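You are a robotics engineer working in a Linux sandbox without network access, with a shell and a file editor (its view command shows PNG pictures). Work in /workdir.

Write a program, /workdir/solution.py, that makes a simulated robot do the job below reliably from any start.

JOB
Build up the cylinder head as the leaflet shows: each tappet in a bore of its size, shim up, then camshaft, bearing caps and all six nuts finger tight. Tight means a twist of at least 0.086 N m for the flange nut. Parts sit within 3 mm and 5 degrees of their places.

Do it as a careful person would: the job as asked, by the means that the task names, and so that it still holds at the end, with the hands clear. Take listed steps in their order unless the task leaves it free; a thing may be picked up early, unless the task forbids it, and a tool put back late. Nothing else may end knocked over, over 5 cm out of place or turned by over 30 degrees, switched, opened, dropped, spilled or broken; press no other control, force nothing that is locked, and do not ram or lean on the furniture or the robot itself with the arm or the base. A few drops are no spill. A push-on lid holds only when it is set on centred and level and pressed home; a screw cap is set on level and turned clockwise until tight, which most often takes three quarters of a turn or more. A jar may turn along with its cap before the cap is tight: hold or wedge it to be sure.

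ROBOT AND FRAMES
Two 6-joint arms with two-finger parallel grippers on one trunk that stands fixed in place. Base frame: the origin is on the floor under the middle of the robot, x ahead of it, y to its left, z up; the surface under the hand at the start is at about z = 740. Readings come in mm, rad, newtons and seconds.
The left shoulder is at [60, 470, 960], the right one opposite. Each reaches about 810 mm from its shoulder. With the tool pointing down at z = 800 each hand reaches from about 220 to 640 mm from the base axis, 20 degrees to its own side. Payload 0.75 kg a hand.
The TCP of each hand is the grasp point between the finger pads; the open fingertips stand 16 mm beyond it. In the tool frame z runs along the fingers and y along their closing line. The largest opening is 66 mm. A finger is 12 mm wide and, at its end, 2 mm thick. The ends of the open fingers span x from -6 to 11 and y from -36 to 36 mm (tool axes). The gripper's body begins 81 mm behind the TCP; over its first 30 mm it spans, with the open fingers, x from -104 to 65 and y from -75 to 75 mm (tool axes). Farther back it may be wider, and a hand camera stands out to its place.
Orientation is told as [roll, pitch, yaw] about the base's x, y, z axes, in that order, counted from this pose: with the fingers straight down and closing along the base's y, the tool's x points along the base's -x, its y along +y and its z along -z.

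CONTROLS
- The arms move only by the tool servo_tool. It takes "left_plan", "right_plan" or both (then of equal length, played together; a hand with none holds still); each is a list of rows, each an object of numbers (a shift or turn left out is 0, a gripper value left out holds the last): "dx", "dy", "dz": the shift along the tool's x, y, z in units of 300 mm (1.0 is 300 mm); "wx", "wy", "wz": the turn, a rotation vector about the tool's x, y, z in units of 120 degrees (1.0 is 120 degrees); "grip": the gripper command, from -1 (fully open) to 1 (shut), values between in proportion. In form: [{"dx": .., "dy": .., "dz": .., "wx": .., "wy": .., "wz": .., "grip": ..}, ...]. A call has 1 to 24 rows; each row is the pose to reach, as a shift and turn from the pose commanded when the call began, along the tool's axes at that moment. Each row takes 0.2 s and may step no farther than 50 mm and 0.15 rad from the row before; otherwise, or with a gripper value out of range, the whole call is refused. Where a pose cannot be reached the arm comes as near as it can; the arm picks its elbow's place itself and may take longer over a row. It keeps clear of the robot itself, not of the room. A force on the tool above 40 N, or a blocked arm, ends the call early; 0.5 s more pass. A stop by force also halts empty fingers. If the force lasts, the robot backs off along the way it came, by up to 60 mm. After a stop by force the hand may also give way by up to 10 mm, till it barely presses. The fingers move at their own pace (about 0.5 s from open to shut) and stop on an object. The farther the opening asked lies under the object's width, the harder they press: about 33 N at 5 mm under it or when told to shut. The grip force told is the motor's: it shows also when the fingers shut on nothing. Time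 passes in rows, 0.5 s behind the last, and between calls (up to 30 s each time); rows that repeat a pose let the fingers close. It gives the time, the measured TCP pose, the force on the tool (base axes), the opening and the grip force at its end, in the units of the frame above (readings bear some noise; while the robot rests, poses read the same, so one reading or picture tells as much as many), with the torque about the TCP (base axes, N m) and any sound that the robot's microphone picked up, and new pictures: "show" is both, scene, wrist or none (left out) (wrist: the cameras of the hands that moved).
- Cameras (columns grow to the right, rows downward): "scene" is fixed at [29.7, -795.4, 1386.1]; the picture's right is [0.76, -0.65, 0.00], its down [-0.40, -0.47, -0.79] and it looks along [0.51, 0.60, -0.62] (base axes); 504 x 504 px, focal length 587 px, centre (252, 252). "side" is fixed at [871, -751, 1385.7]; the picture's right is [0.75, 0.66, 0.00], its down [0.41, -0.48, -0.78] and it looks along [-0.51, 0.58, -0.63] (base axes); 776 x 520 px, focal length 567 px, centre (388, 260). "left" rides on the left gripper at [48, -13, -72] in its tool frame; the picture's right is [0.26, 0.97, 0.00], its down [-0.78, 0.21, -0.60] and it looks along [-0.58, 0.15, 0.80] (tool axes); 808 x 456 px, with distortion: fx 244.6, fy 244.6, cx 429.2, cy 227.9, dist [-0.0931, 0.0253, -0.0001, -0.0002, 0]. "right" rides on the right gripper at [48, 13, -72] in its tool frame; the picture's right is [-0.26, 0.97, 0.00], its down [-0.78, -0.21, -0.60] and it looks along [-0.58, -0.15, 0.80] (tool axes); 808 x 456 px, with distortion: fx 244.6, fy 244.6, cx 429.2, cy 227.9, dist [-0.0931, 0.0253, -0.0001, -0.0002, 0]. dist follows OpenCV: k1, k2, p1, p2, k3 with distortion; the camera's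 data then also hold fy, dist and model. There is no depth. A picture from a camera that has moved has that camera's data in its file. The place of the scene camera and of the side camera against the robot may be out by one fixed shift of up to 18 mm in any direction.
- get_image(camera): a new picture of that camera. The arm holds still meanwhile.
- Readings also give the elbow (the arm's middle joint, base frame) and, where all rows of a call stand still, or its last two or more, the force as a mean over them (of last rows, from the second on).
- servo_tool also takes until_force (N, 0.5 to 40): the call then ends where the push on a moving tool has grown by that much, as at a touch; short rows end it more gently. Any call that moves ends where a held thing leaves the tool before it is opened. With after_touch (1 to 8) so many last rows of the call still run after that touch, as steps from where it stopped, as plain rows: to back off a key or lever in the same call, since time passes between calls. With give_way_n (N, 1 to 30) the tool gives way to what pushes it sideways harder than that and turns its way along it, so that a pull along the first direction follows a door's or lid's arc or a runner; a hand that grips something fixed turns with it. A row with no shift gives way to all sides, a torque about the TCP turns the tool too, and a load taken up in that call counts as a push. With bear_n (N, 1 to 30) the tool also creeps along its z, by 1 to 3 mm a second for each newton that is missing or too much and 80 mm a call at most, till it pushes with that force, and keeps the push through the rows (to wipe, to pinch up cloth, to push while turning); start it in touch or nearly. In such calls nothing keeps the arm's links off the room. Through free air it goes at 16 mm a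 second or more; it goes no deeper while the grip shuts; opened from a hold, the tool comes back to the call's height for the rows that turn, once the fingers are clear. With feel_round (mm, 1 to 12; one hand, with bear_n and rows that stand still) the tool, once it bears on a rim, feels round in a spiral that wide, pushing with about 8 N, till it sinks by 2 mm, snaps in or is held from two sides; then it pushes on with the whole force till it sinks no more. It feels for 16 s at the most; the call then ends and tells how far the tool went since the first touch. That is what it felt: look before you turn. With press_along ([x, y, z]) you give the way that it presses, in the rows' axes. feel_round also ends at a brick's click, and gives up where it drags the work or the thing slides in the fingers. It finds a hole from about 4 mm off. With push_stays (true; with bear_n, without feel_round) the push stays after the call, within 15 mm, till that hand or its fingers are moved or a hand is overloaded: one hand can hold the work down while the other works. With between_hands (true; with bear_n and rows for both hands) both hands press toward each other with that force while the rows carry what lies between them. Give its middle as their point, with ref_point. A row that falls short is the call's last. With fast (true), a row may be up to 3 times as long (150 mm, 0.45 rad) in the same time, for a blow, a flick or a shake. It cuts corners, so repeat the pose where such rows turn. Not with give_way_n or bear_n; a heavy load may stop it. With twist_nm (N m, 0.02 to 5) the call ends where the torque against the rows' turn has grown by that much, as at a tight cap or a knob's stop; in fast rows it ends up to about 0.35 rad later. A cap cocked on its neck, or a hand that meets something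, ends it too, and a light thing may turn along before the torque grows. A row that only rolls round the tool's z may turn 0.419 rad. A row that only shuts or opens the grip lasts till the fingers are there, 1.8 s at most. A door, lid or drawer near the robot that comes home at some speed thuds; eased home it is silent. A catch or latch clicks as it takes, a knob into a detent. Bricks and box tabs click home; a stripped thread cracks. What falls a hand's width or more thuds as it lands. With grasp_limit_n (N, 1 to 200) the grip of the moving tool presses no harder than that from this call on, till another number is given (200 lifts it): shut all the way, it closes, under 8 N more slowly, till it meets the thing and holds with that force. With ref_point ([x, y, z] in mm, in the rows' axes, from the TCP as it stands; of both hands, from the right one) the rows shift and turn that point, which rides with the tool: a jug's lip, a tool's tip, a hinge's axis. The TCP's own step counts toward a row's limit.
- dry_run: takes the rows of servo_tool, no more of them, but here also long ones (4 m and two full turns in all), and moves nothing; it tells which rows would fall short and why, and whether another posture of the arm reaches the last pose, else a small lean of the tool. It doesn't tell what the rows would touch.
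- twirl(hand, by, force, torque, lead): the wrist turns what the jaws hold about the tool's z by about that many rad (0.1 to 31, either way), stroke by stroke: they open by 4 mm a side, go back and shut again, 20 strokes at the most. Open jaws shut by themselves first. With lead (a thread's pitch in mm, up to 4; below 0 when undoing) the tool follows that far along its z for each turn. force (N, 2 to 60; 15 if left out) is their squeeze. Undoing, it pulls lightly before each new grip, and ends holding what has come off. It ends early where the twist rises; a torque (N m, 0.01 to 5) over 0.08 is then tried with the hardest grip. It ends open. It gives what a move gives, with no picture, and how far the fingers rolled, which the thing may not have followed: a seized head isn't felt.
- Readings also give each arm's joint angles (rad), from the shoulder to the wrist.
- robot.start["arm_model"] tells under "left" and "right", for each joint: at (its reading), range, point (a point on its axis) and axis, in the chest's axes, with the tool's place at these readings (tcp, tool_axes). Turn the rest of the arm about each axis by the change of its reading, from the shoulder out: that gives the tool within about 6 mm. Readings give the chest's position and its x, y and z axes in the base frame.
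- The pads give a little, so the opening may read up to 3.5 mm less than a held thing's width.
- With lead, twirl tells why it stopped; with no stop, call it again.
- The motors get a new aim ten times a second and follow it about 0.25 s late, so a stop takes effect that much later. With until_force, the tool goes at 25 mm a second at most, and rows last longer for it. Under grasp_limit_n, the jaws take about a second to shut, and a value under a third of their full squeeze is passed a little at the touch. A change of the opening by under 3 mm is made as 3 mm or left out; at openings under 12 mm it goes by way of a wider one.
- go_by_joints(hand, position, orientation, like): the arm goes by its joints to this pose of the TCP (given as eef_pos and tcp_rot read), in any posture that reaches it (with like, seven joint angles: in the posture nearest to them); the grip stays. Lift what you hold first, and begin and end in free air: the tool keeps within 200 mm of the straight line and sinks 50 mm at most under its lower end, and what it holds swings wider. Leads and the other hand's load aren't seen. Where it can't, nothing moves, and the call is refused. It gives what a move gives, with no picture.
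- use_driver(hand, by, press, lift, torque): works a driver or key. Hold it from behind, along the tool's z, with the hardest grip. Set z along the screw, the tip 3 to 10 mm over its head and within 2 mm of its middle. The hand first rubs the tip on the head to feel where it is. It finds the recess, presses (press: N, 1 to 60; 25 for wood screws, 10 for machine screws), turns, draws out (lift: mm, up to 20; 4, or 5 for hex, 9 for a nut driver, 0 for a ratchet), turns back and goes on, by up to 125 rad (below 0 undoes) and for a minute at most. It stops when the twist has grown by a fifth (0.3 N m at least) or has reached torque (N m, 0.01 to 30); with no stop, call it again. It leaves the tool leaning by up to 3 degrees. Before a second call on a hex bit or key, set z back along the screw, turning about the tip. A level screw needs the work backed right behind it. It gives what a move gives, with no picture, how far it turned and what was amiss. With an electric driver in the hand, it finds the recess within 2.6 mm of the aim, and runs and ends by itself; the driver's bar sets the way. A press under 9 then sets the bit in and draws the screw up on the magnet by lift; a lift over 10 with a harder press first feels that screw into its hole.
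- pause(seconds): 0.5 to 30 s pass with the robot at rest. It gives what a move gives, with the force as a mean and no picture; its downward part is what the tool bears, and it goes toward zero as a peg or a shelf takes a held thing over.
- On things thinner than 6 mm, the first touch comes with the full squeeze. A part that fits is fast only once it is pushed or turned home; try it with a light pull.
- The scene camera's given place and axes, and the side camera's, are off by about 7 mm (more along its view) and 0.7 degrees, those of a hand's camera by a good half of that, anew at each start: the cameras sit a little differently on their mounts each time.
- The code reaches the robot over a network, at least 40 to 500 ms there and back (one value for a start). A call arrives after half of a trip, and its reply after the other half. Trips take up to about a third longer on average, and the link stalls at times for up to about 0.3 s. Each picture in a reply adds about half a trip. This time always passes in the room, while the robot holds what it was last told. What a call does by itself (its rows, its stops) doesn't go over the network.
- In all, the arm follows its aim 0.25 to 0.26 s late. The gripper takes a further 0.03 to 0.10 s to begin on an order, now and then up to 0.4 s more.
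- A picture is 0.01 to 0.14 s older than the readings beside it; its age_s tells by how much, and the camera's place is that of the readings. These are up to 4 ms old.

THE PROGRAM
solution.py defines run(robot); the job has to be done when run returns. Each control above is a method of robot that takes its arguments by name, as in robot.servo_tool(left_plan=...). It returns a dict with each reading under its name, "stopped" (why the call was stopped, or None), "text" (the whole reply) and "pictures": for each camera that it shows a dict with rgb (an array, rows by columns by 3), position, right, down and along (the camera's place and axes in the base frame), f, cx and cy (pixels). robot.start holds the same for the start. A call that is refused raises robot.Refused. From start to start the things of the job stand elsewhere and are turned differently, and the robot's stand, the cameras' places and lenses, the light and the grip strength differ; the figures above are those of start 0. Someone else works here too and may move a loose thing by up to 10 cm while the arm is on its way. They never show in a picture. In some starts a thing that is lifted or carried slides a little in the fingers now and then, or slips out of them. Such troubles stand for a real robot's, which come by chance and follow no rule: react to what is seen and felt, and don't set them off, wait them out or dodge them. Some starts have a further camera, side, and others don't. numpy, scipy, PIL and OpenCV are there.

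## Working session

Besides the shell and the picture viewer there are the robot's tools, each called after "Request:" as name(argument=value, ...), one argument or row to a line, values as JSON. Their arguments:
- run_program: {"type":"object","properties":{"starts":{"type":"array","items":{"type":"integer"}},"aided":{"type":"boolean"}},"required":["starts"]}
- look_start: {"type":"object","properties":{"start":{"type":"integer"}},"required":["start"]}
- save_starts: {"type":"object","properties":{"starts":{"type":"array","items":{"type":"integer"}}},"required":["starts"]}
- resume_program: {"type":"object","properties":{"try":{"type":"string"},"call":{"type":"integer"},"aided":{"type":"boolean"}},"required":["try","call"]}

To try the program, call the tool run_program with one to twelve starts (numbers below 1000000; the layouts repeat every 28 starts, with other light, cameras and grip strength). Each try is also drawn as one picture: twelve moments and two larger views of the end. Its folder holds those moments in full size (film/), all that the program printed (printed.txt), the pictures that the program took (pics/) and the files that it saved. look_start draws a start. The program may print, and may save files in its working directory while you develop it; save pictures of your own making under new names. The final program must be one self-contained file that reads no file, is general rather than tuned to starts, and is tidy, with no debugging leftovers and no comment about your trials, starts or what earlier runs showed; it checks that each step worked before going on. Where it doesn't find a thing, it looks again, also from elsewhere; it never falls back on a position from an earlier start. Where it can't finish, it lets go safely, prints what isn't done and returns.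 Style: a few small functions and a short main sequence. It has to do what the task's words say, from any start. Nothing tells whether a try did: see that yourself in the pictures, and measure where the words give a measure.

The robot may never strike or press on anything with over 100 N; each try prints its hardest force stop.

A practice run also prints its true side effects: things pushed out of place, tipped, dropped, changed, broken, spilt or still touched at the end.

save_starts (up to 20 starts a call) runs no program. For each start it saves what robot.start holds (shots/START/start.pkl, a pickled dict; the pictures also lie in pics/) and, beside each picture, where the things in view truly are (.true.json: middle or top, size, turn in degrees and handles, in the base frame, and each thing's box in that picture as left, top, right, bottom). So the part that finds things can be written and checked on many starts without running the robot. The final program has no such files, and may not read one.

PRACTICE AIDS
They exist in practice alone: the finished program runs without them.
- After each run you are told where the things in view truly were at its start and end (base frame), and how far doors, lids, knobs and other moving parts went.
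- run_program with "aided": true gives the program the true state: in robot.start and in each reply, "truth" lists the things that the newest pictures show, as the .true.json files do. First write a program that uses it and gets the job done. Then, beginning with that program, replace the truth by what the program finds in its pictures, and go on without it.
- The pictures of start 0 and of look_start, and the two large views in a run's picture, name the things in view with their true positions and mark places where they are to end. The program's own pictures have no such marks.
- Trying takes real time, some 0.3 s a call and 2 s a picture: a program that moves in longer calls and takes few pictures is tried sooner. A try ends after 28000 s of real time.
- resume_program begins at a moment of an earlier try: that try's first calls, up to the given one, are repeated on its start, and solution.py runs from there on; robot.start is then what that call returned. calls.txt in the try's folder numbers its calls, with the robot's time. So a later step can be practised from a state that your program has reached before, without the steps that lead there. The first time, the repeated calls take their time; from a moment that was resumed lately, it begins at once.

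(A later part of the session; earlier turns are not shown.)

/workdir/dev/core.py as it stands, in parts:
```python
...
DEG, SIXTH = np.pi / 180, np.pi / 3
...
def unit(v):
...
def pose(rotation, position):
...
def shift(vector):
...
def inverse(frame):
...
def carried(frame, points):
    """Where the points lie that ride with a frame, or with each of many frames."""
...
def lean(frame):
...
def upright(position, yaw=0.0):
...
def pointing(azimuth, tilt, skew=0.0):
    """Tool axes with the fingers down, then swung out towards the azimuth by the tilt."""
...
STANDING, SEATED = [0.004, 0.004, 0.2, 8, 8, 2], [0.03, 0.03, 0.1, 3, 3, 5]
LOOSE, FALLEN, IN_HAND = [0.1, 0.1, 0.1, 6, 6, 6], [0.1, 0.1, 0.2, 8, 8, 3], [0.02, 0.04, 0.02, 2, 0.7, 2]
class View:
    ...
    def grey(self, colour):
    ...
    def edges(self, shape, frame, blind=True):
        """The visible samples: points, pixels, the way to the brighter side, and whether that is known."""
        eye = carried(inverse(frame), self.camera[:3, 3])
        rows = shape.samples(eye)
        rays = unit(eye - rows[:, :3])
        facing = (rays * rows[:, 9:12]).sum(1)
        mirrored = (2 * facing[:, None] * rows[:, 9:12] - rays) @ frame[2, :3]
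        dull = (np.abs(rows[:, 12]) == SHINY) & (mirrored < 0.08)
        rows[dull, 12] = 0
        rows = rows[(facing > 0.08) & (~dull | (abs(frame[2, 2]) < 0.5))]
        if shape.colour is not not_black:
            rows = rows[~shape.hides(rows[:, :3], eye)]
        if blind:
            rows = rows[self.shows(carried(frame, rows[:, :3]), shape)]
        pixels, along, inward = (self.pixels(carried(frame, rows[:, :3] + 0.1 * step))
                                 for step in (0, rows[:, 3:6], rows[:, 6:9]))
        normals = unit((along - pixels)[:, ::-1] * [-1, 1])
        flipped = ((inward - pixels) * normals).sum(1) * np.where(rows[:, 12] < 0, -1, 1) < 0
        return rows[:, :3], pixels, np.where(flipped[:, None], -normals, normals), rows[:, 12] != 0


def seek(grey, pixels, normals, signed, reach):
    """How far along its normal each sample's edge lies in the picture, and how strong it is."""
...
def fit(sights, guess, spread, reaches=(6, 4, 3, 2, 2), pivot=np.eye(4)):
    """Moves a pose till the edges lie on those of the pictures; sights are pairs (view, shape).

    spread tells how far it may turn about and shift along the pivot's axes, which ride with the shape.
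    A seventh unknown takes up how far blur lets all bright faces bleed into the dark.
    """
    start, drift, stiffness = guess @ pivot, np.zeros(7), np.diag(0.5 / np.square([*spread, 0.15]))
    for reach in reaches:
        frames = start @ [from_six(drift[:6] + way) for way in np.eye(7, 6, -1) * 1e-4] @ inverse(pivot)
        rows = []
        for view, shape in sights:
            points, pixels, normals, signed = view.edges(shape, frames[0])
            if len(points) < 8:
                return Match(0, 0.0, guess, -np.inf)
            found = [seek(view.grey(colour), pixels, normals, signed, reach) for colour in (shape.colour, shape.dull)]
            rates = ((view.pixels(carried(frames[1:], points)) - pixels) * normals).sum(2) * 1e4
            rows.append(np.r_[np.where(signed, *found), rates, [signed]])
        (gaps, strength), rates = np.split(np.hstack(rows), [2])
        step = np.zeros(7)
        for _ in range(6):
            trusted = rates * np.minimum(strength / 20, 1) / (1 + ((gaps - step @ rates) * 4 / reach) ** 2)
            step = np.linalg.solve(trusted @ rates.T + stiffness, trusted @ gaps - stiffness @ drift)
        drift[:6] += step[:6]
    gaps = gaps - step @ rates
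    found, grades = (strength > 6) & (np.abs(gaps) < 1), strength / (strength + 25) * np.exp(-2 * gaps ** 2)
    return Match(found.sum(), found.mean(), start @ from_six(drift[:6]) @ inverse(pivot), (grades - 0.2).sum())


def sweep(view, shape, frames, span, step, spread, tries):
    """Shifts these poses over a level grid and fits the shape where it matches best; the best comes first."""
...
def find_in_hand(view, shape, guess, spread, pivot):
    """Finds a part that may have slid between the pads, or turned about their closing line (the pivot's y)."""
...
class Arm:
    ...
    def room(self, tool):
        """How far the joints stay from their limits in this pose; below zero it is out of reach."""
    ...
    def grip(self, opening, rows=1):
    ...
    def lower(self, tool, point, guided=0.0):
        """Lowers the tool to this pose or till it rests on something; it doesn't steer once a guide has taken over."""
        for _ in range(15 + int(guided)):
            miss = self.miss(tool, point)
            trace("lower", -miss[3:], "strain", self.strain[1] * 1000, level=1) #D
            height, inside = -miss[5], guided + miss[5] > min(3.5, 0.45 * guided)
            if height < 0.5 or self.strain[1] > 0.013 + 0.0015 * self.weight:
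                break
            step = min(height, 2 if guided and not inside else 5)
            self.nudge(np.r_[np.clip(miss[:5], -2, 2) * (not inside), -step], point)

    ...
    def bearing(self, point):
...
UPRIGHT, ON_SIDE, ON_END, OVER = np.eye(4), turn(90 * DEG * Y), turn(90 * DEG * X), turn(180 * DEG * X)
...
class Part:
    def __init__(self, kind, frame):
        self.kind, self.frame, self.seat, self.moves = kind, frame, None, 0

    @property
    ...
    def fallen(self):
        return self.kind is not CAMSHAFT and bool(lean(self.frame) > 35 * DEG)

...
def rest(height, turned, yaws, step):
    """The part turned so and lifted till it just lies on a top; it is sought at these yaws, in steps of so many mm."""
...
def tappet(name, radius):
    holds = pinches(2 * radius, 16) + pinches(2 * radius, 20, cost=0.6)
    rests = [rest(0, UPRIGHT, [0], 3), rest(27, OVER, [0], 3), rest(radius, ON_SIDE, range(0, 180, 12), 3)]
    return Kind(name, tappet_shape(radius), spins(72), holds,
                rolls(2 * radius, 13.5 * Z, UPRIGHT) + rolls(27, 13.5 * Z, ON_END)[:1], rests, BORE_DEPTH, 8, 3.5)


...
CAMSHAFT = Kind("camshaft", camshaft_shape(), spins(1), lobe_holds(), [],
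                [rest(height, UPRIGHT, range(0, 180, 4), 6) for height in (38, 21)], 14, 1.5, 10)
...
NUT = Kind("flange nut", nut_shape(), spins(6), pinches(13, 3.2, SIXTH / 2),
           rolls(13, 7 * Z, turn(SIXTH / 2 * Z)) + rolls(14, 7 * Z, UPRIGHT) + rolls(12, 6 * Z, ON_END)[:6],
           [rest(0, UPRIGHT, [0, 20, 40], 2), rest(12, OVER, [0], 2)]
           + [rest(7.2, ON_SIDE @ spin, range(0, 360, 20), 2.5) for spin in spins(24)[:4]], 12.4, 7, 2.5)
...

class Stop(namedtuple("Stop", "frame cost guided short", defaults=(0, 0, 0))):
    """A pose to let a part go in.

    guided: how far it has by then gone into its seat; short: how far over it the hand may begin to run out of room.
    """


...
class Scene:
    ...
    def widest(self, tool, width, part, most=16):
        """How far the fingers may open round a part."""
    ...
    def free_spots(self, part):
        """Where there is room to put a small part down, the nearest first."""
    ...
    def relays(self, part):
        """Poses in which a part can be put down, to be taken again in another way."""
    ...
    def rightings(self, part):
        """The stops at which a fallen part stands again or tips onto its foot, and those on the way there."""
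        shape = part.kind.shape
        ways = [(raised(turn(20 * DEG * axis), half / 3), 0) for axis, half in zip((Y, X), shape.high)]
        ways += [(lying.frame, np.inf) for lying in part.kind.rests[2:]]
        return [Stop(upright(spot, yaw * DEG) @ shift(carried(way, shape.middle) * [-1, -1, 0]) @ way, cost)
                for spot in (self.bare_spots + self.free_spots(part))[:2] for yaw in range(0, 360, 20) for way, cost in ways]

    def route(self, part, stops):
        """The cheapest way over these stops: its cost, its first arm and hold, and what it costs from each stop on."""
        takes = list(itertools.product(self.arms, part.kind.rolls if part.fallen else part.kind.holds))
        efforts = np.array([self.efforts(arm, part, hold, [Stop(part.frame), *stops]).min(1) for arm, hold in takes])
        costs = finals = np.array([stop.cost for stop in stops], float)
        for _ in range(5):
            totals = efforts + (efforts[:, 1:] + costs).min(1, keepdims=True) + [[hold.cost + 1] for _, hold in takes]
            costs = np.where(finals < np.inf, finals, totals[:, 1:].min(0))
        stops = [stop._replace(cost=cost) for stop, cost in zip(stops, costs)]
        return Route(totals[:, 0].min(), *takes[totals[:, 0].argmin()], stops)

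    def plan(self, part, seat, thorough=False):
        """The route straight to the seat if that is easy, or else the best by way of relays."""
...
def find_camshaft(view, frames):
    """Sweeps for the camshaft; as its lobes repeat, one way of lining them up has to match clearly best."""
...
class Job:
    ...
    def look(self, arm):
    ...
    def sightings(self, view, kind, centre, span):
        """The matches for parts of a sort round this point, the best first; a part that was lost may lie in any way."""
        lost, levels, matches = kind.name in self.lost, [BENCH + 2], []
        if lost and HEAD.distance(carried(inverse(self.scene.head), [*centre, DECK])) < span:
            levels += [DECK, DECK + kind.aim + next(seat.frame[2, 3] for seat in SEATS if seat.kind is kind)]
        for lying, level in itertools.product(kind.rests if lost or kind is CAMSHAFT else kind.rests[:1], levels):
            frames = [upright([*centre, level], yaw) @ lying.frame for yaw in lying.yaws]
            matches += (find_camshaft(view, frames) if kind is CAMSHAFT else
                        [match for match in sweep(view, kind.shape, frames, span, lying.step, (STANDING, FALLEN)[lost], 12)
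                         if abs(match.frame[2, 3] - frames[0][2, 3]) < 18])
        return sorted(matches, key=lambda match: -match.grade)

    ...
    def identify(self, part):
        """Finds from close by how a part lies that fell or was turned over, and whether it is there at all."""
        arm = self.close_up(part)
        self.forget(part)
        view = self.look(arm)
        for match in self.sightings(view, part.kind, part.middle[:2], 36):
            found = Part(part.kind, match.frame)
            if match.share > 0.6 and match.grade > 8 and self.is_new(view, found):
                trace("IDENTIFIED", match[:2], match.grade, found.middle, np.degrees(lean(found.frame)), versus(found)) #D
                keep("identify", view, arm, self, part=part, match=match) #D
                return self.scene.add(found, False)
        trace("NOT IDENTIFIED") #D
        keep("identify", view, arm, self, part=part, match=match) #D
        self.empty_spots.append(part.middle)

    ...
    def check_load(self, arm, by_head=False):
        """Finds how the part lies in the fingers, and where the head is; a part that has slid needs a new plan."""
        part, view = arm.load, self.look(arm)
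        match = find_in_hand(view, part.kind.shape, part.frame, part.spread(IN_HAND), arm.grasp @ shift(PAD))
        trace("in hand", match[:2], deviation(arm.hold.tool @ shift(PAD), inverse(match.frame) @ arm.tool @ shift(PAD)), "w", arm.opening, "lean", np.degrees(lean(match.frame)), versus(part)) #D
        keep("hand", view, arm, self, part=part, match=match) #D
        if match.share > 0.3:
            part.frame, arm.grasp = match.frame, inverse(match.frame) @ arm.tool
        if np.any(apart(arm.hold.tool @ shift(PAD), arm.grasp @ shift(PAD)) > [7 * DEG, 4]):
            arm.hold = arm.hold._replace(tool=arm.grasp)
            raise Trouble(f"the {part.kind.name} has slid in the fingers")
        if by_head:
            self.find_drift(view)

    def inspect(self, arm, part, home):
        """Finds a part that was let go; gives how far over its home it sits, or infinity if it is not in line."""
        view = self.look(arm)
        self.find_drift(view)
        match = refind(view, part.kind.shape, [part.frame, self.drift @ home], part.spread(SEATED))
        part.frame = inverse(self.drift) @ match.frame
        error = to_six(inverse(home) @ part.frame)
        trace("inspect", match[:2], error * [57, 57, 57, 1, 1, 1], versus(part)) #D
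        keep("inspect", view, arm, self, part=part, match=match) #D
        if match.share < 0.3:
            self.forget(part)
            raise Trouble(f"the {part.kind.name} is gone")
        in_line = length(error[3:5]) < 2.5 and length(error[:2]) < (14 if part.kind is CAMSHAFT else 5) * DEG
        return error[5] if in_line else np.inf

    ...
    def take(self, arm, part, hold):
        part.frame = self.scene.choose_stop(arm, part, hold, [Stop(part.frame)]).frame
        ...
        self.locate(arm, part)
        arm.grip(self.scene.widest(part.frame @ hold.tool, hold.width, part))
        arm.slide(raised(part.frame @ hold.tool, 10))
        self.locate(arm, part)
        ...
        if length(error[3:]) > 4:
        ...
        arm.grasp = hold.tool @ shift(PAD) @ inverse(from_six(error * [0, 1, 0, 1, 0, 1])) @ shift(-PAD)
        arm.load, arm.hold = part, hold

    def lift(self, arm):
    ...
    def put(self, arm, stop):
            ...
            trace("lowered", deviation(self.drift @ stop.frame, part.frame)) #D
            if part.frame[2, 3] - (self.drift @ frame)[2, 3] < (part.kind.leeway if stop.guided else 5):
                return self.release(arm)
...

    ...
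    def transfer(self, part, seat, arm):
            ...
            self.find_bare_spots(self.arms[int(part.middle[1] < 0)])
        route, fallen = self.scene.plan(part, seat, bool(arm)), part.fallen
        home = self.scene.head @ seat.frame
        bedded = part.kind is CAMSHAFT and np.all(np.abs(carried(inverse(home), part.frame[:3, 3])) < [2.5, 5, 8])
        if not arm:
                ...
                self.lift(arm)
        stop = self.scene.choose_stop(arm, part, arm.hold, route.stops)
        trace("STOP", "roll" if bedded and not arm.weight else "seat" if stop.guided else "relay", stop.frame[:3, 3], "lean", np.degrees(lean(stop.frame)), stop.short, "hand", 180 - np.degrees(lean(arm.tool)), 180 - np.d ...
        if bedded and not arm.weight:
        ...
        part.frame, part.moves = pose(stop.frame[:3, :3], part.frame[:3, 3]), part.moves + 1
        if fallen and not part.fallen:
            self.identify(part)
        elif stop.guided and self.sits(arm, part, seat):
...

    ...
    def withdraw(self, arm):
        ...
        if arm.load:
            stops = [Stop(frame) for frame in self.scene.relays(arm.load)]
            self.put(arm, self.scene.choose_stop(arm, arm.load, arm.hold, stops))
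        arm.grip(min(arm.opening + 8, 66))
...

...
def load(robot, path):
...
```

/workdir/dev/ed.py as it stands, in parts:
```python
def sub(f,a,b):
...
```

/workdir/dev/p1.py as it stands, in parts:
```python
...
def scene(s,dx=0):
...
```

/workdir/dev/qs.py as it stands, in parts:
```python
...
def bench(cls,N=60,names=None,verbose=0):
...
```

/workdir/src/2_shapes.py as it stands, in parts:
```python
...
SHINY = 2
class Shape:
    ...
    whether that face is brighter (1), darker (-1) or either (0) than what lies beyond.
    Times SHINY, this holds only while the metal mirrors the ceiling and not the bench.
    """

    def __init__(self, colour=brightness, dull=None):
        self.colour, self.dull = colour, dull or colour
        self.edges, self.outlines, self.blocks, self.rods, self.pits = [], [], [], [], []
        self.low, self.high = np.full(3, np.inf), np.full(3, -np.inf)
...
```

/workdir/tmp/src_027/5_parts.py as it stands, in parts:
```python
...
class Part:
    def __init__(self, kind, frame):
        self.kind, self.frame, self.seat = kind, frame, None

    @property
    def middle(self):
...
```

```bash
cd /workdir && ls dev && cat dev/build.py dev/go.sh dev/y2.py dev/st.sh dev/tb.sh dev/res.sh && cat dev/debug*.py | head -150
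```

```text
__pycache__
base.py
br.sh
build.py
bundle.py
cal1.py
cal2.py
core.py
dbg.py
dt.sh
ed.py
f1.py
f2.py
f3.py
f4.py
f5.py
f6.py
fall.py
feas.py
fingerfit.py
fl.sh
geo.py
go.sh
h1.py
headfit.py
idv.py
ins.py
j1.py
j2.py
kin.py
lab.py
layouts.py
m1.py
m10.py
m2.py
m3.py
m4.py
m5.py
m6.py
m7.py
m8.py
m9.py
mosaic.py
n1.py
n2.py
n3.py
p1.py
p2.py
p3.py
p4.py
p5.py
p6.py
p7.py
p8.py
py
q1.py
qs.py
rc.sh
res.sh
sheet.py
st.sh
tb.sh
tr.sh
vis.py
vw.py
w1.py
w2.py
w3.py
w4.py
w5.py
x1.py
x2.py
x3.py
x4.py
x5.py
x6.py
x7.py
x8.py
x9.py
xarm.py
y1.py
y2.py
y3.py
y4.py
y5.py
y6.py
y7.py
y8.py
y9.py
zoom.py
import sys,glob,re
# build.py final | dev [experiment.py]
mode=sys.argv[1]
src=''.join(open(f).read() for f in sorted(glob.glob('/workdir/src/[0-9]*.py')))
if mode=='final':
    src=''.join(l for l in src.splitlines(True) if not l.rstrip().endswith('#D'))
    src=re.sub(r'\n{4,}','\n\n\n',src).rstrip()+'\n'
    open('/workdir/solution.py','w').write(src)
else:
    src+='\n'+open('/workdir/dev/dbg.py').read()
    open('/workdir/dev/core.py','w').write(src)
    if len(sys.argv)>2: open('/workdir/solution.py','w').write(src+'\n'+open(sys.argv[2]).read())
cd /workdir; cat dev/lab.py dev/$1 > tmp/exp.py; python3 dev/build.py dev tmp/exp.py; python3 -m py_compile solution.py && echo built
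_STATE.update(most=10,last=1900)
cd /workdir/runs; for d in $1*; do ls $d/views*.pkl >/dev/null 2>&1 && mkdir -p /tmp/store/$d && cp -u $d/*.pkl $d/trace.txt /tmp/store/$d/; done; du -sh /tmp/store
for d in /workdir/runs/$1*; do echo "== $(basename $d)"; grep -E "TROUBLE|SAVED|END|sound" $d/trace.txt | sed 's/^\[\([0-9]*\) [^]]*\]/\1/; s/stopped in row.*hand): //; s/; the commanded.*//; s/ (the readings.*//; s/TROUBLE the //; s/SAVED seat\([0-9]*\) .*/#\1/; s/SAVED found.*/#f/' | awk '/#/{printf "%s ",$2; next} {printf "[%s] ",$0} END{print ""}'; done
# sh res.sh FOLDER STATE first last most calls [extra.py]
cat > /workdir/dev/y4.py <<F
_STATE.update(most=$5,last=$6)
def run(robot):
    robot=Spy(robot);job=load(robot,'/workdir/runs/$1/$2.pkl')
    try:
        for i in range($3,$4):
            job.persist(15,job.fill,SEATS[i]);save(job,'seat%d'%i)
    except (Trouble,SystemExit) as t: trace('END',t)
F
[ -n "$7" ] && cat /workdir/dev/$7 >> /workdir/dev/y4.py
sh /workdir/dev/go.sh y4.py; grep "SAVED $2 " /workdir/runs/$1/trace.txtcat: 'dev/debug*.py': No such file or directory
```

```bash
cd /workdir && cat dev/f4.py dev/n3.py dev/n2.py dev/n1.py dev/ed.py; ls /tmp/store | head -80; df -h /tmp /workdir
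```

```text
from fall import *
import sys,time
# local best-of-all-rests at each true part
name=sys.argv[1];ims=[];rows=[]
for run in RUNS:
    V,T=views(run)
    for t in T:
        if name not in t['name']: continue
        K=KIND[t['name']];c=np.array(t['centre']);S=[v for v in V if v.shows(c+(12 if K is not CAP else 30)*np.r_[np.eye(3),-np.eye(3)]).all() and length(v.camera[:3,3]-c)<330]
        S.sort(key=lambda v:length(v.camera[:3,3]-c));o=[]
        for i,v in enumerate(S[:1]+S[3:5]):
            M=[]
            for r in K.rests:
                F=[upright([*c[:2],BENCH+3],y)@r.frame for y in r.yaws];F=[shift((c-carried(f,K.shape.middle))*[1,1,0])@f for f in F]
                M.append(max(sweep(v,K.shape,F,15,r.step,STANDING if r is K.rests[0] else [.1,.1,.2,8,8,2],3),key=lambda m:m.evidence))
            k=np.argsort([-m.evidence for m in M]);m=M[k[0]];o.append('r%d %d/%.2f e%.0f>%.0f(r%d)'%(k[0],m.count,m.share,m.evidence,M[k[1]].evidence,k[1]))
            if t['tilt']>5 and i<2:
                r=int({'f':14,'b':42}.get(t['name'][0],27)*245/carried(inverse(v.camera),c)[2]);im=cv2.resize(drawn(v,[(K.shape,m.frame)],int(110/r)+1,(c,r)),(200,200),interpolation=cv2.INTER_AREA);cv2.putText(im,'%s %d r%d %.2f'%(run[-2:],t['tilt'],k[0],m.share),(2,12),0,.4,(0,255,255));ims.append(im)
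        if t['tilt']>5 or any(x[1]!='0' for x in o): print(run[-2:],t['name'][:5],t['tilt'],' | '.join(o))
while len(ims)%8: ims.append(0*ims[0])
cv2.imwrite('/workdir/tmp/z.png',np.vstack([np.hstack(ims[i:i+8]) for i in range(0,len(ims),8)]))
from core import *
import glob,pickle,os,sys
def data():
    if os.path.exists('/tmp/store/lying.pkl'): return pickle.load(open('/tmp/store/lying.pkl','rb'))
    D=[]
    for run in sorted(glob.glob('/tmp/store/034*')):
        for v in kept(run):
            d=v.info
            if d['tag'] in('identify','locate') and d['kind']=='flange nut':
                c=carried(d['guess'],6*Z);t=min((t for t in d['truth'] if t['name']==d['kind']),key=lambda t:length(t['centre']-c))
                if t['tilt']<80 or length(t['centre']-c)>14: continue
                e=v.camera[:3,3];c=e+(c-e)*(t['centre'][2]-1-e[2])/(c[2]-e[2]);v.blinds=v.blinds[:1];v.info={};D.append((run[-2:],d['call'],d['tag'],v,c))
    pickle.dump(D,open('/tmp/store/lying.pkl','wb'));return D
def ratio(a,b,k=10):
    return lambda rgb:a*warmth(rgb)+b*np.log((rgb[...,0]+k)/(rgb[...,2]+k))
def nut(dull=shade,colour=warmth,sg=1,lo=1.0,T=1.2,band=42,ends=(12,0),hole=-SHINY,sides=6,pitch=1.1,R=7.5):
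    shape, corners = Shape(colour,dull), 7.5 * spins(6)[:, :3, 1]
    shape.rod(0 * Z, T * Z, R, sg, (0, ends[0], 0))
    shape.rod(1.7 * Z, 12 * Z, 6.5, sg, (sides, 0, ends[1]), corners)
    shape.face(corners + 12 * Z, 1.5)
    shape.ring(0 * Z, 7.5, SHINY, 24, -Z)
    if band: shape.band(0, .9, R+.1, SHINY, band)
    for height, axis in ((0, -Z), (12, Z)):
        shape.ring(height * Z, 4.08, hole, 30, axis)
    for one, other in zip(np.roll(corners, 1, 0), corners):
        shape.face([one + lo * Z, other + lo * Z, other + 12 * Z, one + 12 * Z], pitch)
    return shape
def find(v,S,c,tries=6):
    M=[]
    for r in NUT.rests:
        F=[upright(c,y)@r.frame for y in r.yaws];F=[shift(c-carried(f,S.middle))@f for f in F]
        for G in np.array_split(np.array(F),1 if len(F)<4 else tries): M+=sweep(v,S,list(G),6,1.5,FALLEN,1)
    M.sort(key=lambda m:-m.grade);return M[0],next(m for m in M if m.frame[:3,2]@M[0].frame[:3,2]<.9)
if __name__=='__main__':
    D=data();S=eval(sys.argv[1]);ims=[];L=[]
    for run,call,tag,v,c in D:
        m,m2=find(v,S,c);v.cache={};L.append(m.frame)
        im=drawn(v,[(S,m.frame)],3,(c,26));cv2.putText(im,'%d %.2f %.0f>%.0f'%(len(ims),m.share,m.grade,m2.grade),(2,12),0,.4,(0,255,255));ims.append(im)
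    pickle.dump(L,open('/tmp/store/lyingL.pkl','wb'))
    while len(ims)%10: ims.append(0*ims[0])
    cv2.imwrite('/workdir/tmp/z.png',np.vstack([np.hstack(ims[i:i+10]) for i in range(0,len(ims),10)]))
from core import *
import core,pickle,os
RUNS=('028_start32','028_start40','028_start47','028_start49','028_start29','028_start39','032_start31','032_start35','032_start50','033_start30','033_start37','033_start45')
def data():
    if os.path.exists('/tmp/store/nuts.pkl'): return pickle.load(open('/tmp/store/nuts.pkl','rb'))
    D=[]
    for run in RUNS:
        ns=0
        for v in kept('/tmp/store/'+run):
            d=v.info;v.blinds=[b for b in v.blinds if b[0] is not NUT.shape]
            if d['tag']=='locate' and d['kind']=='flange nut':
                t=min((t for t in d['truth'] if t['name']=='flange nut'),key=lambda t:length(t['centre']-d['frame'][:3,3]))
                if length(t['centre']-d['frame'][:3,3]-6*Z)<12 and t['tilt']<3: D.append((run[-2:],'locate',d['call'],v,d['frame']))
            if d['tag']=='survey' and d['call']<90:
                for t in d['truth']:
                    if t['name']=='flange nut' and t['tilt']<3 and v.shows(np.array([t['centre']])).all() and length(t['centre'][:2]-d['more']['centre'])<200:
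                        m=sweep(v,NUT.shape,[upright(np.array(t['centre'])-6*Z,y*DEG) for y in (0,20,40)],12,2,STANDING,3)[0]
                        D.append((run[-2:],'survey',d['call'],v,m.frame))
            v.cache={};v.info={k:d[k] for k in d if k!='jpg'}
    pickle.dump(D,open('/tmp/store/nuts.pkl','wb'));return D
def groups(v,S,F):
    P,px,n,sg=v.edges(S,F);g,s=seek(v.grey(S.colour),px,n,sg,2);ok=(s>6)&(abs(g-np.median(g[s>6]))<1)
    r=length(P[:,:2]);k=np.where(P[:,2]<1.5,0,np.where(P[:,2]<11.9,1,np.where(r<5,2,3)))
    return [(ok[k==i].sum(),(k==i).sum()) for i in range(4)]
if __name__=='__main__':
    D=data();R={}
    for run,tag,call,v,F in D:
        los=F[:3,3]+12*Z-v.camera[:3,3];a=np.degrees(np.arccos(-unit(los)[2]))
        key=(tag,int(a//10)*10) if tag=='locate' else (tag,run)
        R.setdefault(key,[]).append(groups(v,NUT.shape,F));v.cache={}
    for k in sorted(R):
        A=np.array(R[k]);sh=A[:,:,0].sum(1)/A[:,:,1].sum(1);print(k,len(A),' '.join('%s %.1f/%.1f'%(n,*x) for n,x in zip(('flange','sides','hole','top'),A.mean(0))),'share min %.2f mean %.2f'%(sh.min(),sh.mean()))
from core import *
import re,pickle,os
def brass(rgb): return np.minimum(brightness(rgb),1.5*(rgb[...,0]-rgb[...,2]))
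def mix(a): return lambda rgb:a*brass(rgb)+(1-a)*warmth(rgb)
def nut(colour,sides=6,fl=12,R=7.7,T=1.3,A=6.66,H=4.08):
    shape = Shape(colour)
    shape.rod((T+.5) * Z, 12 * Z, 6.6,1,(sides,0,0),[A/np.cos(SIXTH/2)*s[:3,1] for s in spins(6)])
    shape.rod(0*Z,T*Z,R,1,(0,fl,0))
    shape.ring(12 * Z, H, -1, 30)
    for side in range(6):
        out, along = turn(side * 60 * DEG * Z)[:3, :2].T
        shape.line(A * out - 3.2 * along + 12 * Z, A * out + 3.2 * along + 12 * Z, -out, Z, 1, 5)
    return shape
def data():
    D=[]
    for run in ('028_start32','028_start40','028_start47','028_start49'):
        T=open('/tmp/store/%s/trace.txt'%run).read()
        low={int(m[1]) for m in re.finditer(r'\[(\d+) [^\]]*\] lowered \[\S+ \S+ \S+ \S+ \S+ (\S+)\]',T) if float(m[2])<2.5}
        for v in kept('/tmp/store/'+run,500,9999):
            d=v.info
            if d['kind']!='flange nut' or not(d['tag']=='inspect' or d['tag']=='hand' and d['call'] in low): continue
            v.blinds=[b for b in v.blinds if b[0] is not NUT.shape]
            j=Job.__new__(Job);j.scene=Scene([],d['head']);j.drift=np.eye(4);j.find_drift(v);j.find_drift(v)
            home=min(((j.drift@d['head']@s.frame) for s in SEATS[10:]),key=lambda f:length(f[:3,3]-d['frame'][:3,3]))
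            t=min((t for t in d['truth'] if t['name']=='flange nut'),key=lambda t:length(t['centre']-home[:3,3]));h=t['centre'][2]-868
            G=home@upright(h*Z,heading(d['frame'])-heading(home))
            D.append((run[-2:],d['tag'],d['call'],v,G))
    return D
def test(D,name,S,verbose=0):
    E=[]
    for run,tag,call,v,G in D:
        m=fit([(v,S)],G,[.01,.01,.1,8,8,8],(4,3,2,2,2,2));los=unit(G[:3,3]-v.camera[:3,3]);e=m.frame[:3,3]-G[:3,3]
        E.append((tag=='hand',np.degrees(np.arccos(-los[2])),e@los,length(e-(e@los)*los),m.share,int(run)));v.cache={}
    E=np.array(E,float);o=name
    for k in (E[:,0]==1,E[:,0]==0):
        for g in (E[:,1]<50,E[:,1]>=50): o+=' | n%d depth %.1f+-%.1f sh %.2f'%((k&g).sum(),E[k&g,2].mean(),E[k&g,2].std(),E[k&g,4].mean())
    print(o)
    if verbose: print(E[np.lexsort(E.T[[1,0]])])
if __name__=='__main__':
    D=data();test(D,'old',NUT.shape)
    for a in (0,.3,.5,.7,1):
        test(D,'%.1f top'%a,nut(mix(a),0,0));test(D,'%.1f sid'%a,nut(mix(a),6,0));test(D,'%.1f all'%a,nut(mix(a)))
def sub(f,a,b):
    import glob
    f=glob.glob('/workdir/src/%s_*.py'%f)[0] if isinstance(f,int) else f
    s=open(f).read(); assert s.count(a)==1,(f,s.count(a),a); open(f,'w').write(s.replace(a,b))
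def cut(f,start,end,b):
    import glob
    f=glob.glob('/workdir/src/%s_*.py'%f)[0] if isinstance(f,int) else f
    s=open(f).read(); assert s.count(start)==1,(f,s.count(start),start); i=s.index(start); j=s.index(end,i+1) if end else len(s); open(f,'w').write(s[:i]+b+s[j:])
009_start17
009_start19
009_start7
012_start0
012_start24
012_start27
013_start24
015_start24
016_start24
021_start24
024_start4
025_start1
026_start1
026_start21
026_start23
026_start25
026_start4
026_start9
027_start1
028_start29
028_start32
028_start39
028_start40
028_start47
028_start49
032_start31
032_start35
032_start50
033_start30
033_start37
033_start45
034_start29
034_start30
034_start35
034_start39
034_start45
034_start49
f5.pkl
log030.pkl
log031.pkl
lying.pkl
lyingL.pkl
lyingL0.pkl
nuts.pkl
Filesystem      Size  Used Avail Use% Mounted on
/dev/vda        252G  5.4G   76G   7% /
/dev/vda        252G  5.4G   76G   7% /
```

```bash
cd /workdir && cat dev/dbg.py dev/lab.py dev/fall.py dev/y9.py dev/br.sh dev/dt.sh
```

```text
import pickle as _pickle, time as _time, os as _os
np.set_printoptions(precision=2, suppress=True, linewidth=250)
_LOG = open("trace.txt", "w") if _os.path.exists("solution.py") and "runs" in _os.getcwd() else None
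_STATE = dict(calls=0, t0=_time.time(), time=0, pics=0)
def _plain(x):
    if isinstance(x, (float, np.floating)): return round(float(x), 2)
    if isinstance(x, np.integer): return int(x)
    if isinstance(x, np.ndarray): return "[" + " ".join("%g" % round(float(v), 1) for v in x.ravel()) + "]"
    if isinstance(x, (tuple, list)): return type(x)(_plain(v) for v in x) if type(x) in (tuple, list) else x
    return x
def trace(*a, level=0):
    if _LOG:
        print(f"[{_STATE['calls']} {_STATE['time']:.0f}s c{_time.process_time():.0f}]" + "  " * level, *[_plain(x) for x in a], file=_LOG, flush=True)
class Spy:
    def __init__(s, robot): s.robot, s.start, s.Refused, s.truth = robot, robot.start, robot.Refused, robot.start.get("truth")
    def __getattr__(s, name):
        if _STATE["calls"] > _STATE.get("last", 1e9) + 100: raise SystemExit("too many calls")
        def call(**kw):
            r = getattr(s.robot, name)(**kw); _STATE["calls"] += 1; _STATE["time"] = r.get("time", _STATE["time"])
            if r.get("truth"): s.truth = _STATE["truth"] = r["truth"]
            if r.get("pictures"): _STATE["pics"] = _STATE["calls"]
            if any("reach" in k for k in r): trace("!! reach", [k for k in r if "reach" in k])
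            if r.get("stopped"): trace("!! stopped", r["stopped"])
            if "sound" in r.get("text", "") or "heard" in r.get("text", ""): trace("!! sound", [l for l in r["text"].split("\n") if "sound" in l or "heard" in l])
            return r
        return call
def deviation(a, b): return (to_six(inverse(a) @ b) * [57.3, 57.3, 57.3, 1, 1, 1]).round(1)
def tilt_of(h): return round(np.degrees(np.arctan2(-h.tool[2,0],-h.tool[2,2])))
def versus(part):
    c = carried(part.frame, (part.kind.shape.low + part.kind.shape.high) / 2)
    t = [t for t in _STATE.get("truth") or [] if t["name"] == part.kind.name]
    if not t: return ""
    t = min(t, key=lambda t: length(t["centre"] - c))
    return "TRUE %s yaw %s tilt %s off %s" % (t["centre"], t["yaw"], t["tilt"], (c - t["centre"]).round(1))
def keep(tag, view, arm, job, part=None, match=None, **more):
    d = dict(tag=tag, call=_STATE["calls"], jpg=cv2.imencode(".png", view.rgb)[1], camera=view.camera, focal=view.focal, centre=view.centre, lens=view.lens,
             tool=arm.tool, opening=arm.opening, side=arm.side, head=job.scene.head, cradle=job.scene.cradle, parts=[(KINDS.index(p.kind) if 0 else p.kind.name, p.frame) for p in job.scene.parts],
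             kind=part and part.kind.name, guess=part and part.frame, frame=match and match.frame, truth=_STATE.get("truth"), more=more)
    with open("views%02d.pkl" % (_STATE["calls"] // 150), "ab") as f: _pickle.dump(d, f)
def kept(folder, lo=0, hi=9999):
    import glob
    out = []
    for name in sorted(glob.glob(folder + "/views*.pkl")):
      with open(name, "rb") as f:
        while True:
            try: d = _pickle.load(f)
            except EOFError: break
            if not lo <= d.get("call", 0) <= hi: continue
            v = View(dict(rgb=cv2.imdecode(d["jpg"], 1), f=d["focal"][0], fy=d["focal"][1], cx=d["centre"][0] + .5, cy=d["centre"][1] + .5, dist=d["lens"]), d["camera"])
            if "tool" in d: v.blinds = [(finger_shape(d["opening"]), d["tool"])]
            if "parts" in d: v.blinds += [(HEAD, d["head"])] + [(KIND[n].shape, F) for n, F in d["parts"]]
            v.info = d; out.append(v)
    return out
def drawn(view, items, k=1, box=None):
    im = cv2.resize(view.rgb[..., ::-1], None, fx=k, fy=k, interpolation=cv2.INTER_CUBIC)
    for shape, frame in items:
        for p in view.edges(shape, frame)[1]:
            cv2.circle(im, tuple((((p + .5) * k - .5) * 16).round().astype(int).tolist()), 12 if k < 2 else 20, (255, 0, 255), -1, cv2.LINE_AA, 4)
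    if box is not None:
        c = np.clip(view.pixels(np.array(box[0], float)), box[1], view.size - box[1]); x0, y0 = ((c - box[1]) * k).astype(int); n = int(2 * box[1] * k)
        im = im[y0:y0 + n, x0:x0 + n].copy()
    return im
KIND = {k.name: k for k in KINDS}
def save(job, name):
    d = dict(arms=[{k: getattr(a, k) for k in ("offsets", "command", "mount", "astray")} for a in job.arms], head=job.scene.head, cradle=job.scene.cradle, job={k: getattr(job, k) for k in ("last_seen", "lost")}, bare=job.scene.bare_spots, firsts=[(k.name, f) for k, f in job.scene.first_places],
             parts=[{**vars(p), "kind": p.kind.name, "seat": next((i for i, s in enumerate(SEATS) if s is p.seat), None)} for p in job.scene.parts], calls=_STATE["calls"])
    _pickle.dump(d, open("%s.pkl" % name, "wb")); trace("SAVED", name, _STATE["calls"])
def load(robot, path):
    d = _pickle.load(open(path, "rb"))
    robot.start.setdefault("pictures", {})
    for s in ("left", "right"): robot.start["pictures"].setdefault(s, dict(right=X, down=Y, along=Z, position=Z))
    job = Job(robot); arms = job.arms; _STATE["calls"] = d["calls"]
    for a, v in zip(arms, d["arms"]): vars(a).update(v)
    job.scene.head = d["head"]; job.scene.cradle = d["cradle"]; job.scene.bare_spots = d.get("bare", []); vars(job).update(d["job"]); job.scene.first_places = [(KIND[k], f) for k, f in d["firsts"]]
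    for v in d["parts"]:
        p = Part(KIND[v["kind"]], v["frame"]); vars(p).update({**v, "kind": p.kind, "seat": None if v["seat"] is None else SEATS[v["seat"]]}); job.scene.parts.append(p)
    return job
def _troubled(job, trouble):
    _STATE["troubles"] = _STATE.get("troubles", 0) + 1
    r = job.arms[0].robot.get_image(camera="scene")
    if _STATE["troubles"] > _STATE.get("most", 12) or _STATE["calls"] > _STATE.get("last", 2000): raise SystemExit("too many troubles")
Job.troubled = _troubled
def things(truth, name):
    return sorted({tuple(t["centre"]): t for t in truth if name in t["name"]}.values(), key=lambda t: t["centre"])
from core import *
RUNS=('032_start31','032_start35','032_start50','033_start30','033_start37','033_start45')
def views(run):
    V=[v for v in kept('/tmp/store/'+run) if v.info['tag']=='survey'][-18:]
    T={}
    for v in V:
        v.blinds=v.blinds[:2]
        for t in v.info['truth']:
            if t['name'] in KIND and not any(length(np.subtract(t['centre'],c))<6 for c in T): T[tuple(t['centre'])]=t
    return V,list(T.values())
if __name__=='__main__':
  ims=[]
  for run in RUNS:
    V,T=views(run)
    for t in T:
        if t['tilt']>5 and t['name']!='camshaft':
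            c=np.array(t['centre']);S=[v for v in V if v.shows(c+12*np.r_[np.eye(3),-np.eye(3)]).all()]
            S.sort(key=lambda v:length(v.camera[:3,3]-c))
            for v in S[:1]+S[3:4]:
                r=int({'f':17,'b':45}.get(t['name'][0],32)*245/carried(inverse(v.camera),c)[2])
                im=cv2.resize(cv2.getRectSubPix(v.rgb,(2*r,2*r),tuple(v.pixels(c)))[...,::-1],(150,150),interpolation=cv2.INTER_CUBIC);cv2.putText(im,'%s %d'%(run[-2:],t['tilt']),(2,12),0,.4,(0,255,255));ims.append((t['name'],im))
  ims=[i for n,i in sorted(ims,key=lambda x:x[0])]
  while len(ims)%10: ims.append(0*ims[0])
  cv2.imwrite('/workdir/tmp/z.png',np.vstack([np.hstack(ims[i:i+10]) for i in range(0,len(ims),10)]))
_STATE.update(most=30,last=1900)
def topple(job,part,steps,k):
    kind=part.kind;arm=job.arms[int(part.frame[1,3]<0)]
    holds=sorted(kind.holds,key=lambda h:abs(tilt_of(h)-50)+h.cost)
    hold=next(h for h in holds if job.scene.efforts(arm,part,h,[Stop(part.frame)]).min()<1.5)
    job.take(arm,part,hold);arm.slide(raised(arm.tool,25+12*steps))
    about=lambda T,t:T@shift(PAD)@turn(t*DEG*Y)@shift(-PAD);T=arm.tool;path=[]
    for t in range(0,{1:75,2:120}[steps],5):
        if arm.room(about(T,t))<0 or job.scene.leeway(arm,[arm.motors_for(about(T,t))])<5: break
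        path.append(about(T,t))
    trace('TOPPLE',kind.name,tilt_of(hold),t)
    if path: arm.follow(arm.motors_for(np.array(path)))
    arm.let_go(60);arm.slide(arm.drawn_in(raised(arm.tool,45)))
_STATE.update(most=16,last=700)
def run(robot):
    robot=Spy(robot);job=Job(robot);job.persist(3,job.calibrate)
    for kind in KINDS: job.persist(3,job.search,kind,8)
    def right(kind):
        for _ in range(6):
            arm=next((a for a in job.arms if a.load),None)
            if not arm: job.search(kind,6)
            P=[arm.load] if arm else [p for p in job.scene.parts if p.kind is kind and p.fallen]
            if not P: return
            job.transfer(max(P,key=lambda p:p.moves),next(s for s in SEATS if s.kind is kind),arm)
    k=int(job.scene.head[0,3]+job.scene.head[1,3])%2
    try:
      for i,(kind,s) in enumerate(((NUT,2),((LARGE,SMALL)[k],1),(CAP,1+k),(NUT,2))):
        part=[p for p in job.scene.parts if p.kind is kind][0]
        try: job.recover();topple(job,part,s,k)
        except Trouble as t: trace('TROUBLE',t)
        if part in job.scene.parts: job.forget(part)
        save(job,'seat%d'%i)
        try: job.persist(6,right,kind)
        except Trouble: pass
    except SystemExit as t: trace('END',t)
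# brief trace: sh br.sh RUN from to [extra-exclude]
sh /workdir/dev/tr.sh $1 "^[0-9]* *(send|before|find_head|cross|centre|lower |cradle|locate|in hand|head |shut|mount|offsets|SAVED|grasp|found${4:+|$4})" 400 | awk -v a=${2:-0} -v b=${3:-99999} '$1>=a && $1<=b' | sed 's/TRUE \[\([^]]*\)\] yaw [^ ]* tilt \([^ ]*\) off.*/T[\1] \2/; s/\.0\([],]\)/\1/g; s/stopped in row.*hand): //; s/; the commanded.*//' | cut -c1-120
# detailed trace: sh dt.sh RUN from to [exclude]
sh /workdir/dev/tr.sh $1 "${4:-xxxx}" 400 | awk -v a=$2 -v b=$3 '$1>=a && $1<=b' | sed 's/  */ /g; s/send \(.\)[a-z]* /\1/; s/\.0\([],]\)/\1/g; s/stopped in row.*hand): //; s/; the commanded.*//; s/, / /g' | cut -c1-135
```

```bash
cd /workdir && cp -r src tmp/src_034 && cat > tmp/e.py <<'E'
from ed import *
sub(2,'''        self.colour, self.dull = colour, dull or colour
''','''        self.colour, self.dull = colour, dull
''')
sub(2,'''    Times SHINY, this holds only while the metal mirrors the ceiling and not the bench.
''','''    Times SHINY, this holds only while the metal mirrors the ceiling. Faces that mirror
    the bench are left out, unless the thing lies on its side and has a dull colour.
''')
sub(3,'''(~dull | (abs(frame[2, 2]) < 0.5))]''','''(~dull | bool(shape.dull and abs(frame[2, 2]) < 0.5))]''')
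sub(3,'''            found = [seek(view.grey(colour), pixels, normals, signed, reach) for colour in (shape.colour, shape.dull)]
''','''            found = seek(view.grey(shape.colour), pixels, normals, signed, reach)
            if shape.dull:
                found = np.where(signed, found, seek(view.grey(shape.dull), pixels, normals, signed, reach))
''')
sub(3,'''np.r_[np.where(signed, *found), rates, [signed]]''','''np.r_[found, rates, [signed]]''')
sub(5,'''rest(radius, ON_SIDE, range(0, 180, 12), 3)]''','''rest(radius, ON_SIDE, range(0, 360, 12), 3)]''')
sub(5,'''        self.kind, self.frame, self.seat, self.moves = kind, frame, None, 0
''','''        self.kind, self.frame, self.seat = kind, frame, None
        self.moves, self.rolled = 0, False
''')
sub(5,'''self.kind is not CAMSHAFT and bool(lean(self.frame) > 35 * DEG)''','''self.rolled or self.kind is not CAMSHAFT and bool(lean(self.frame) > 35 * DEG)''')
sub(6,'''"frame cost guided short", defaults=(0, 0, 0))):''','''"frame cost guided short tips", defaults=(0, 0, 0, False))):''')
sub(6,'''may begin to run out of room.
''','''may begin to run out of room;
    tips: whether it will tip from there into another pose.
''')
sub(6,'''@ way, cost)
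                for spot in''','''@ way, cost, tips=not cost)
                for spot in''')
sub(6,'''    def route(self, part, stops):''','''    def dumps(self, arm):
        """The stops at which a hand can put down a small part, however it holds it."""
        stops = []
        for spot, tilt in itertools.product(self.bare_spots + self.free_spots(arm.load), (0, 25 * DEG)):
            frame = pointing(arm.bearing(spot), tilt) @ inverse(arm.grasp)
            skin = carried(frame, arm.load.kind.shape.skin)
            stops += [Stop(shift(spot - [*skin.mean(0)[:2], skin[:, 2].min() - height]) @ frame, 8 + height, tips=True)
                      for height in (0, 4)]
        return stops * (arm.load.kind is not CAMSHAFT)

    def route(self, part, stops):''')
sub(7,'''            frames = [upright([*centre, level], yaw) @ lying.frame for yaw in lying.yaws]
            matches += (find_camshaft(view, frames) if kind is CAMSHAFT else
                        [match for match in sweep(view, kind.shape, frames, span, lying.step, (STANDING, FALLEN)[lost], 12)
                         if abs(match.frame[2, 3] - frames[0][2, 3]) < 18])
''','''            poses = [upright([*centre, level], yaw) @ lying.frame for yaw in lying.yaws]
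            for frames in np.array_split(poses, len(poses) if span < 50 else 1):
                tries = max(12 * len(frames) // len(poses), 2)
                found = (find_camshaft(view, frames) if kind is CAMSHAFT else
                         sweep(view, kind.shape, frames, span, lying.step, FALLEN if lost else STANDING, tries))
                matches += [match for match in found if kind is CAMSHAFT or abs(match.frame[2, 3] - frames[0, 2, 3]) < 18]
''')
sub(7,'''match.share > 0.6 and match.grade > 8 and self.is_new''','''match.share > 0.58 and match.count > 40 and self.is_new''')
sub(7,'''        part, view = arm.load, self.look(arm)
        match = find_in_hand(''','''        if arm.load.rolled:
            return
        part, view = arm.load, self.look(arm)
        match = find_in_hand(''')
sub(7,'''        part.frame = inverse(self.drift) @ match.frame
        error''','''        ray, aside = unit(match.frame[:3, 3] - view.camera[:3, 3]), (self.drift @ home - match.frame)[:2, 3]
        depth = np.clip(ray[:2] @ aside / (ray[:2] @ ray[:2] + 0.15), -4, 4) * (part.kind is NUT)
        part.frame = inverse(self.drift) @ shift(depth * ray) @ match.frame
        error''')
sub(7,'''        arm.grip(self.scene.widest(part.frame @ hold.tool, hold.width, part))
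''','''        arm.grip(self.scene.widest(part.frame @ hold.tool, hold.width, part, 8 if part.fallen else 16))
''')
sub(7,'''        arm.load, arm.hold = part, hold
''','''        arm.load, arm.hold, part.rolled = part, hold, part.fallen
''')
sub(7,'''(part.kind.leeway if stop.guided else 5)''','''(part.kind.leeway if stop.guided else 10 if part.rolled else 5)''')
sub(7,'''        route, fallen = self.scene.plan(part, seat, bool(arm)), part.fallen
        home = self.scene.head @ seat.frame
''','''        route, home = self.scene.plan(part, seat, bool(arm)), self.scene.head @ seat.frame
''')
sub(7,'''arm.hold, route.stops)
''','''arm.hold, route.stops + self.scene.dumps(arm))
''')
sub(7,'''        if fallen and not part.fallen:
''','''        if stop.tips:
''')
sub(7,'''for frame in self.scene.relays(arm.load)]
''','''for frame in self.scene.relays(arm.load)] + self.scene.dumps(arm)
''')
sub(4,'''if height < 0.5 or''','''if height < 0.8 or''')
E
dev/py ../tmp/e.py && python3 dev/build.py dev && ls /tmp/store/028_start32 && grep -n "strokes\|TROUBLE" /tmp/store/028_start32/trace.txt | tail -12 && cat dev/p1.py
```

```text
found.pkl
seat0.pkl
seat1.pkl
seat10.pkl
seat11.pkl
seat12.pkl
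seat2.pkl
seat3.pkl
seat4.pkl
seat5.pkl
seat6.pkl
seat7.pkl
seat8.pkl
seat9.pkl
trace.txt
views00.pkl
views01.pkl
views02.pkl
views03.pkl
views04.pkl
views05.pkl
views06.pkl
1628:[955 2132s c208] strokes cost inf
1629:[955 2132s c208] TROUBLE no room to turn the nut
1630:[956 2132s c210] strokes cost inf
1631:[956 2132s c210] TROUBLE no room to turn the nut
1632:[957 2132s c212] strokes cost inf
1633:[957 2132s c212] TROUBLE no room to turn the nut
1634:[958 2132s c214] strokes cost inf
1635:[958 2132s c214] TROUBLE no room to turn the nut
1636:[959 2132s c215] strokes cost inf
1637:[959 2132s c215] TROUBLE no room to turn the nut
1638:[960 2132s c217] strokes cost inf
1639:[960 2132s c217] TROUBLE no room to turn the nut
from core import *
import os,pickle,sys,time,core
lay=pickle.load(open('/workdir/tmp/layouts2.pkl','rb'))
class FA(Arm):
    def __init__(s,side):
        s.side=side;s.way=1 if side=='left' else -1;s.shoulder=np.array([60.,470*s.way,960]);s.offsets=np.zeros(6);s.load=None;s.weight=0
def scene(s,dx=0):
    H,th=lay[s];H=upright([H[0,3]+dx,H[1,3],DECK],90*DEG if H.shape!=(4,4) else heading(H))
    S=Scene([FA('left'),FA('right')],H)
    for t in th:
        k=KIND[t['name']]
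        if k is CAMSHAFT:
            F=upright(t['centre'],np.radians(t['yaw']+180))@shift(-20.2*X)@turn(np.radians({1:126,4:-33}.get(s,0))*X)
            S.cradle=upright([*F[:2,3],PLATE],heading(F)) if t['centre'][2]>775 else upright([H[0,3]-167,H[1,3]-10,PLATE],90*DEG)
        else: F=upright([*t['centre'][:2],744],np.radians(t['yaw']))
        S.parts.append(Part(k,F));S.first_places.append((k,F))
    return S
def route(S,part,seat):
    txt=''
    try:
        for k in range(5):
            c,arm,h,stops=S.plan(part,seat);p=S.choose_stop(arm,part,h,[Stop(part.frame,0,0)]).frame@h.tool
            st=S.choose_stop(arm,part,h,stops);q=st.frame@h.tool
            txt+='%s%d'%(arm.side[0],tilt_of(h))
            if part.fallen or seat.kind is CAMSHAFT: txt+='[%d,%d]'%tuple(round(180-np.degrees(lean(f))) for f in(p,q))
            e=S.effort(arm,np.array([p,q]),h.width,part).max()
            if e>.6: txt+='(%.1f)'%e
            l=np.degrees(lean(st.frame));txt+='/%d'%round(l) if l>1 else ''
            if st.guided: break
            part.frame=st.frame;txt+='d' if part.frame[2,3]>800 else 'c' if abs(part.frame[2,3]-751)<1 else 't'
    except Trouble: txt+='XXX'
    return txt
if __name__=='__main__':
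  for s in map(int,sys.argv[1:]):
    S=scene(s);o=[];t0=time.time()
    for seat in SEATS[:int(os.environ.get('N',16))]:
        w=(S.head@seat.frame)[:3,3]
        part=min((p for p in S.parts if p.kind is seat.kind and not p.seat),key=lambda p:length(p.middle-w))
        txt=route(S,part,seat)
        part.frame=S.head@seat.frame;part.seat=seat
        if seat.kind is NUT:
            part.frame=raised(part.frame,7.5)
            try: a,h,az=S.plan_strokes(part);txt+='%s%d'%(a.side[0].upper(),tilt_of(h))
            except Trouble: txt+='YYY'
            part.frame=raised(part.frame,-7.5)
        o.append(txt)
    print(s,S.head[:2,3].round(),' '.join(o),'%.0fs'%(time.time()-t0),flush=True)
```

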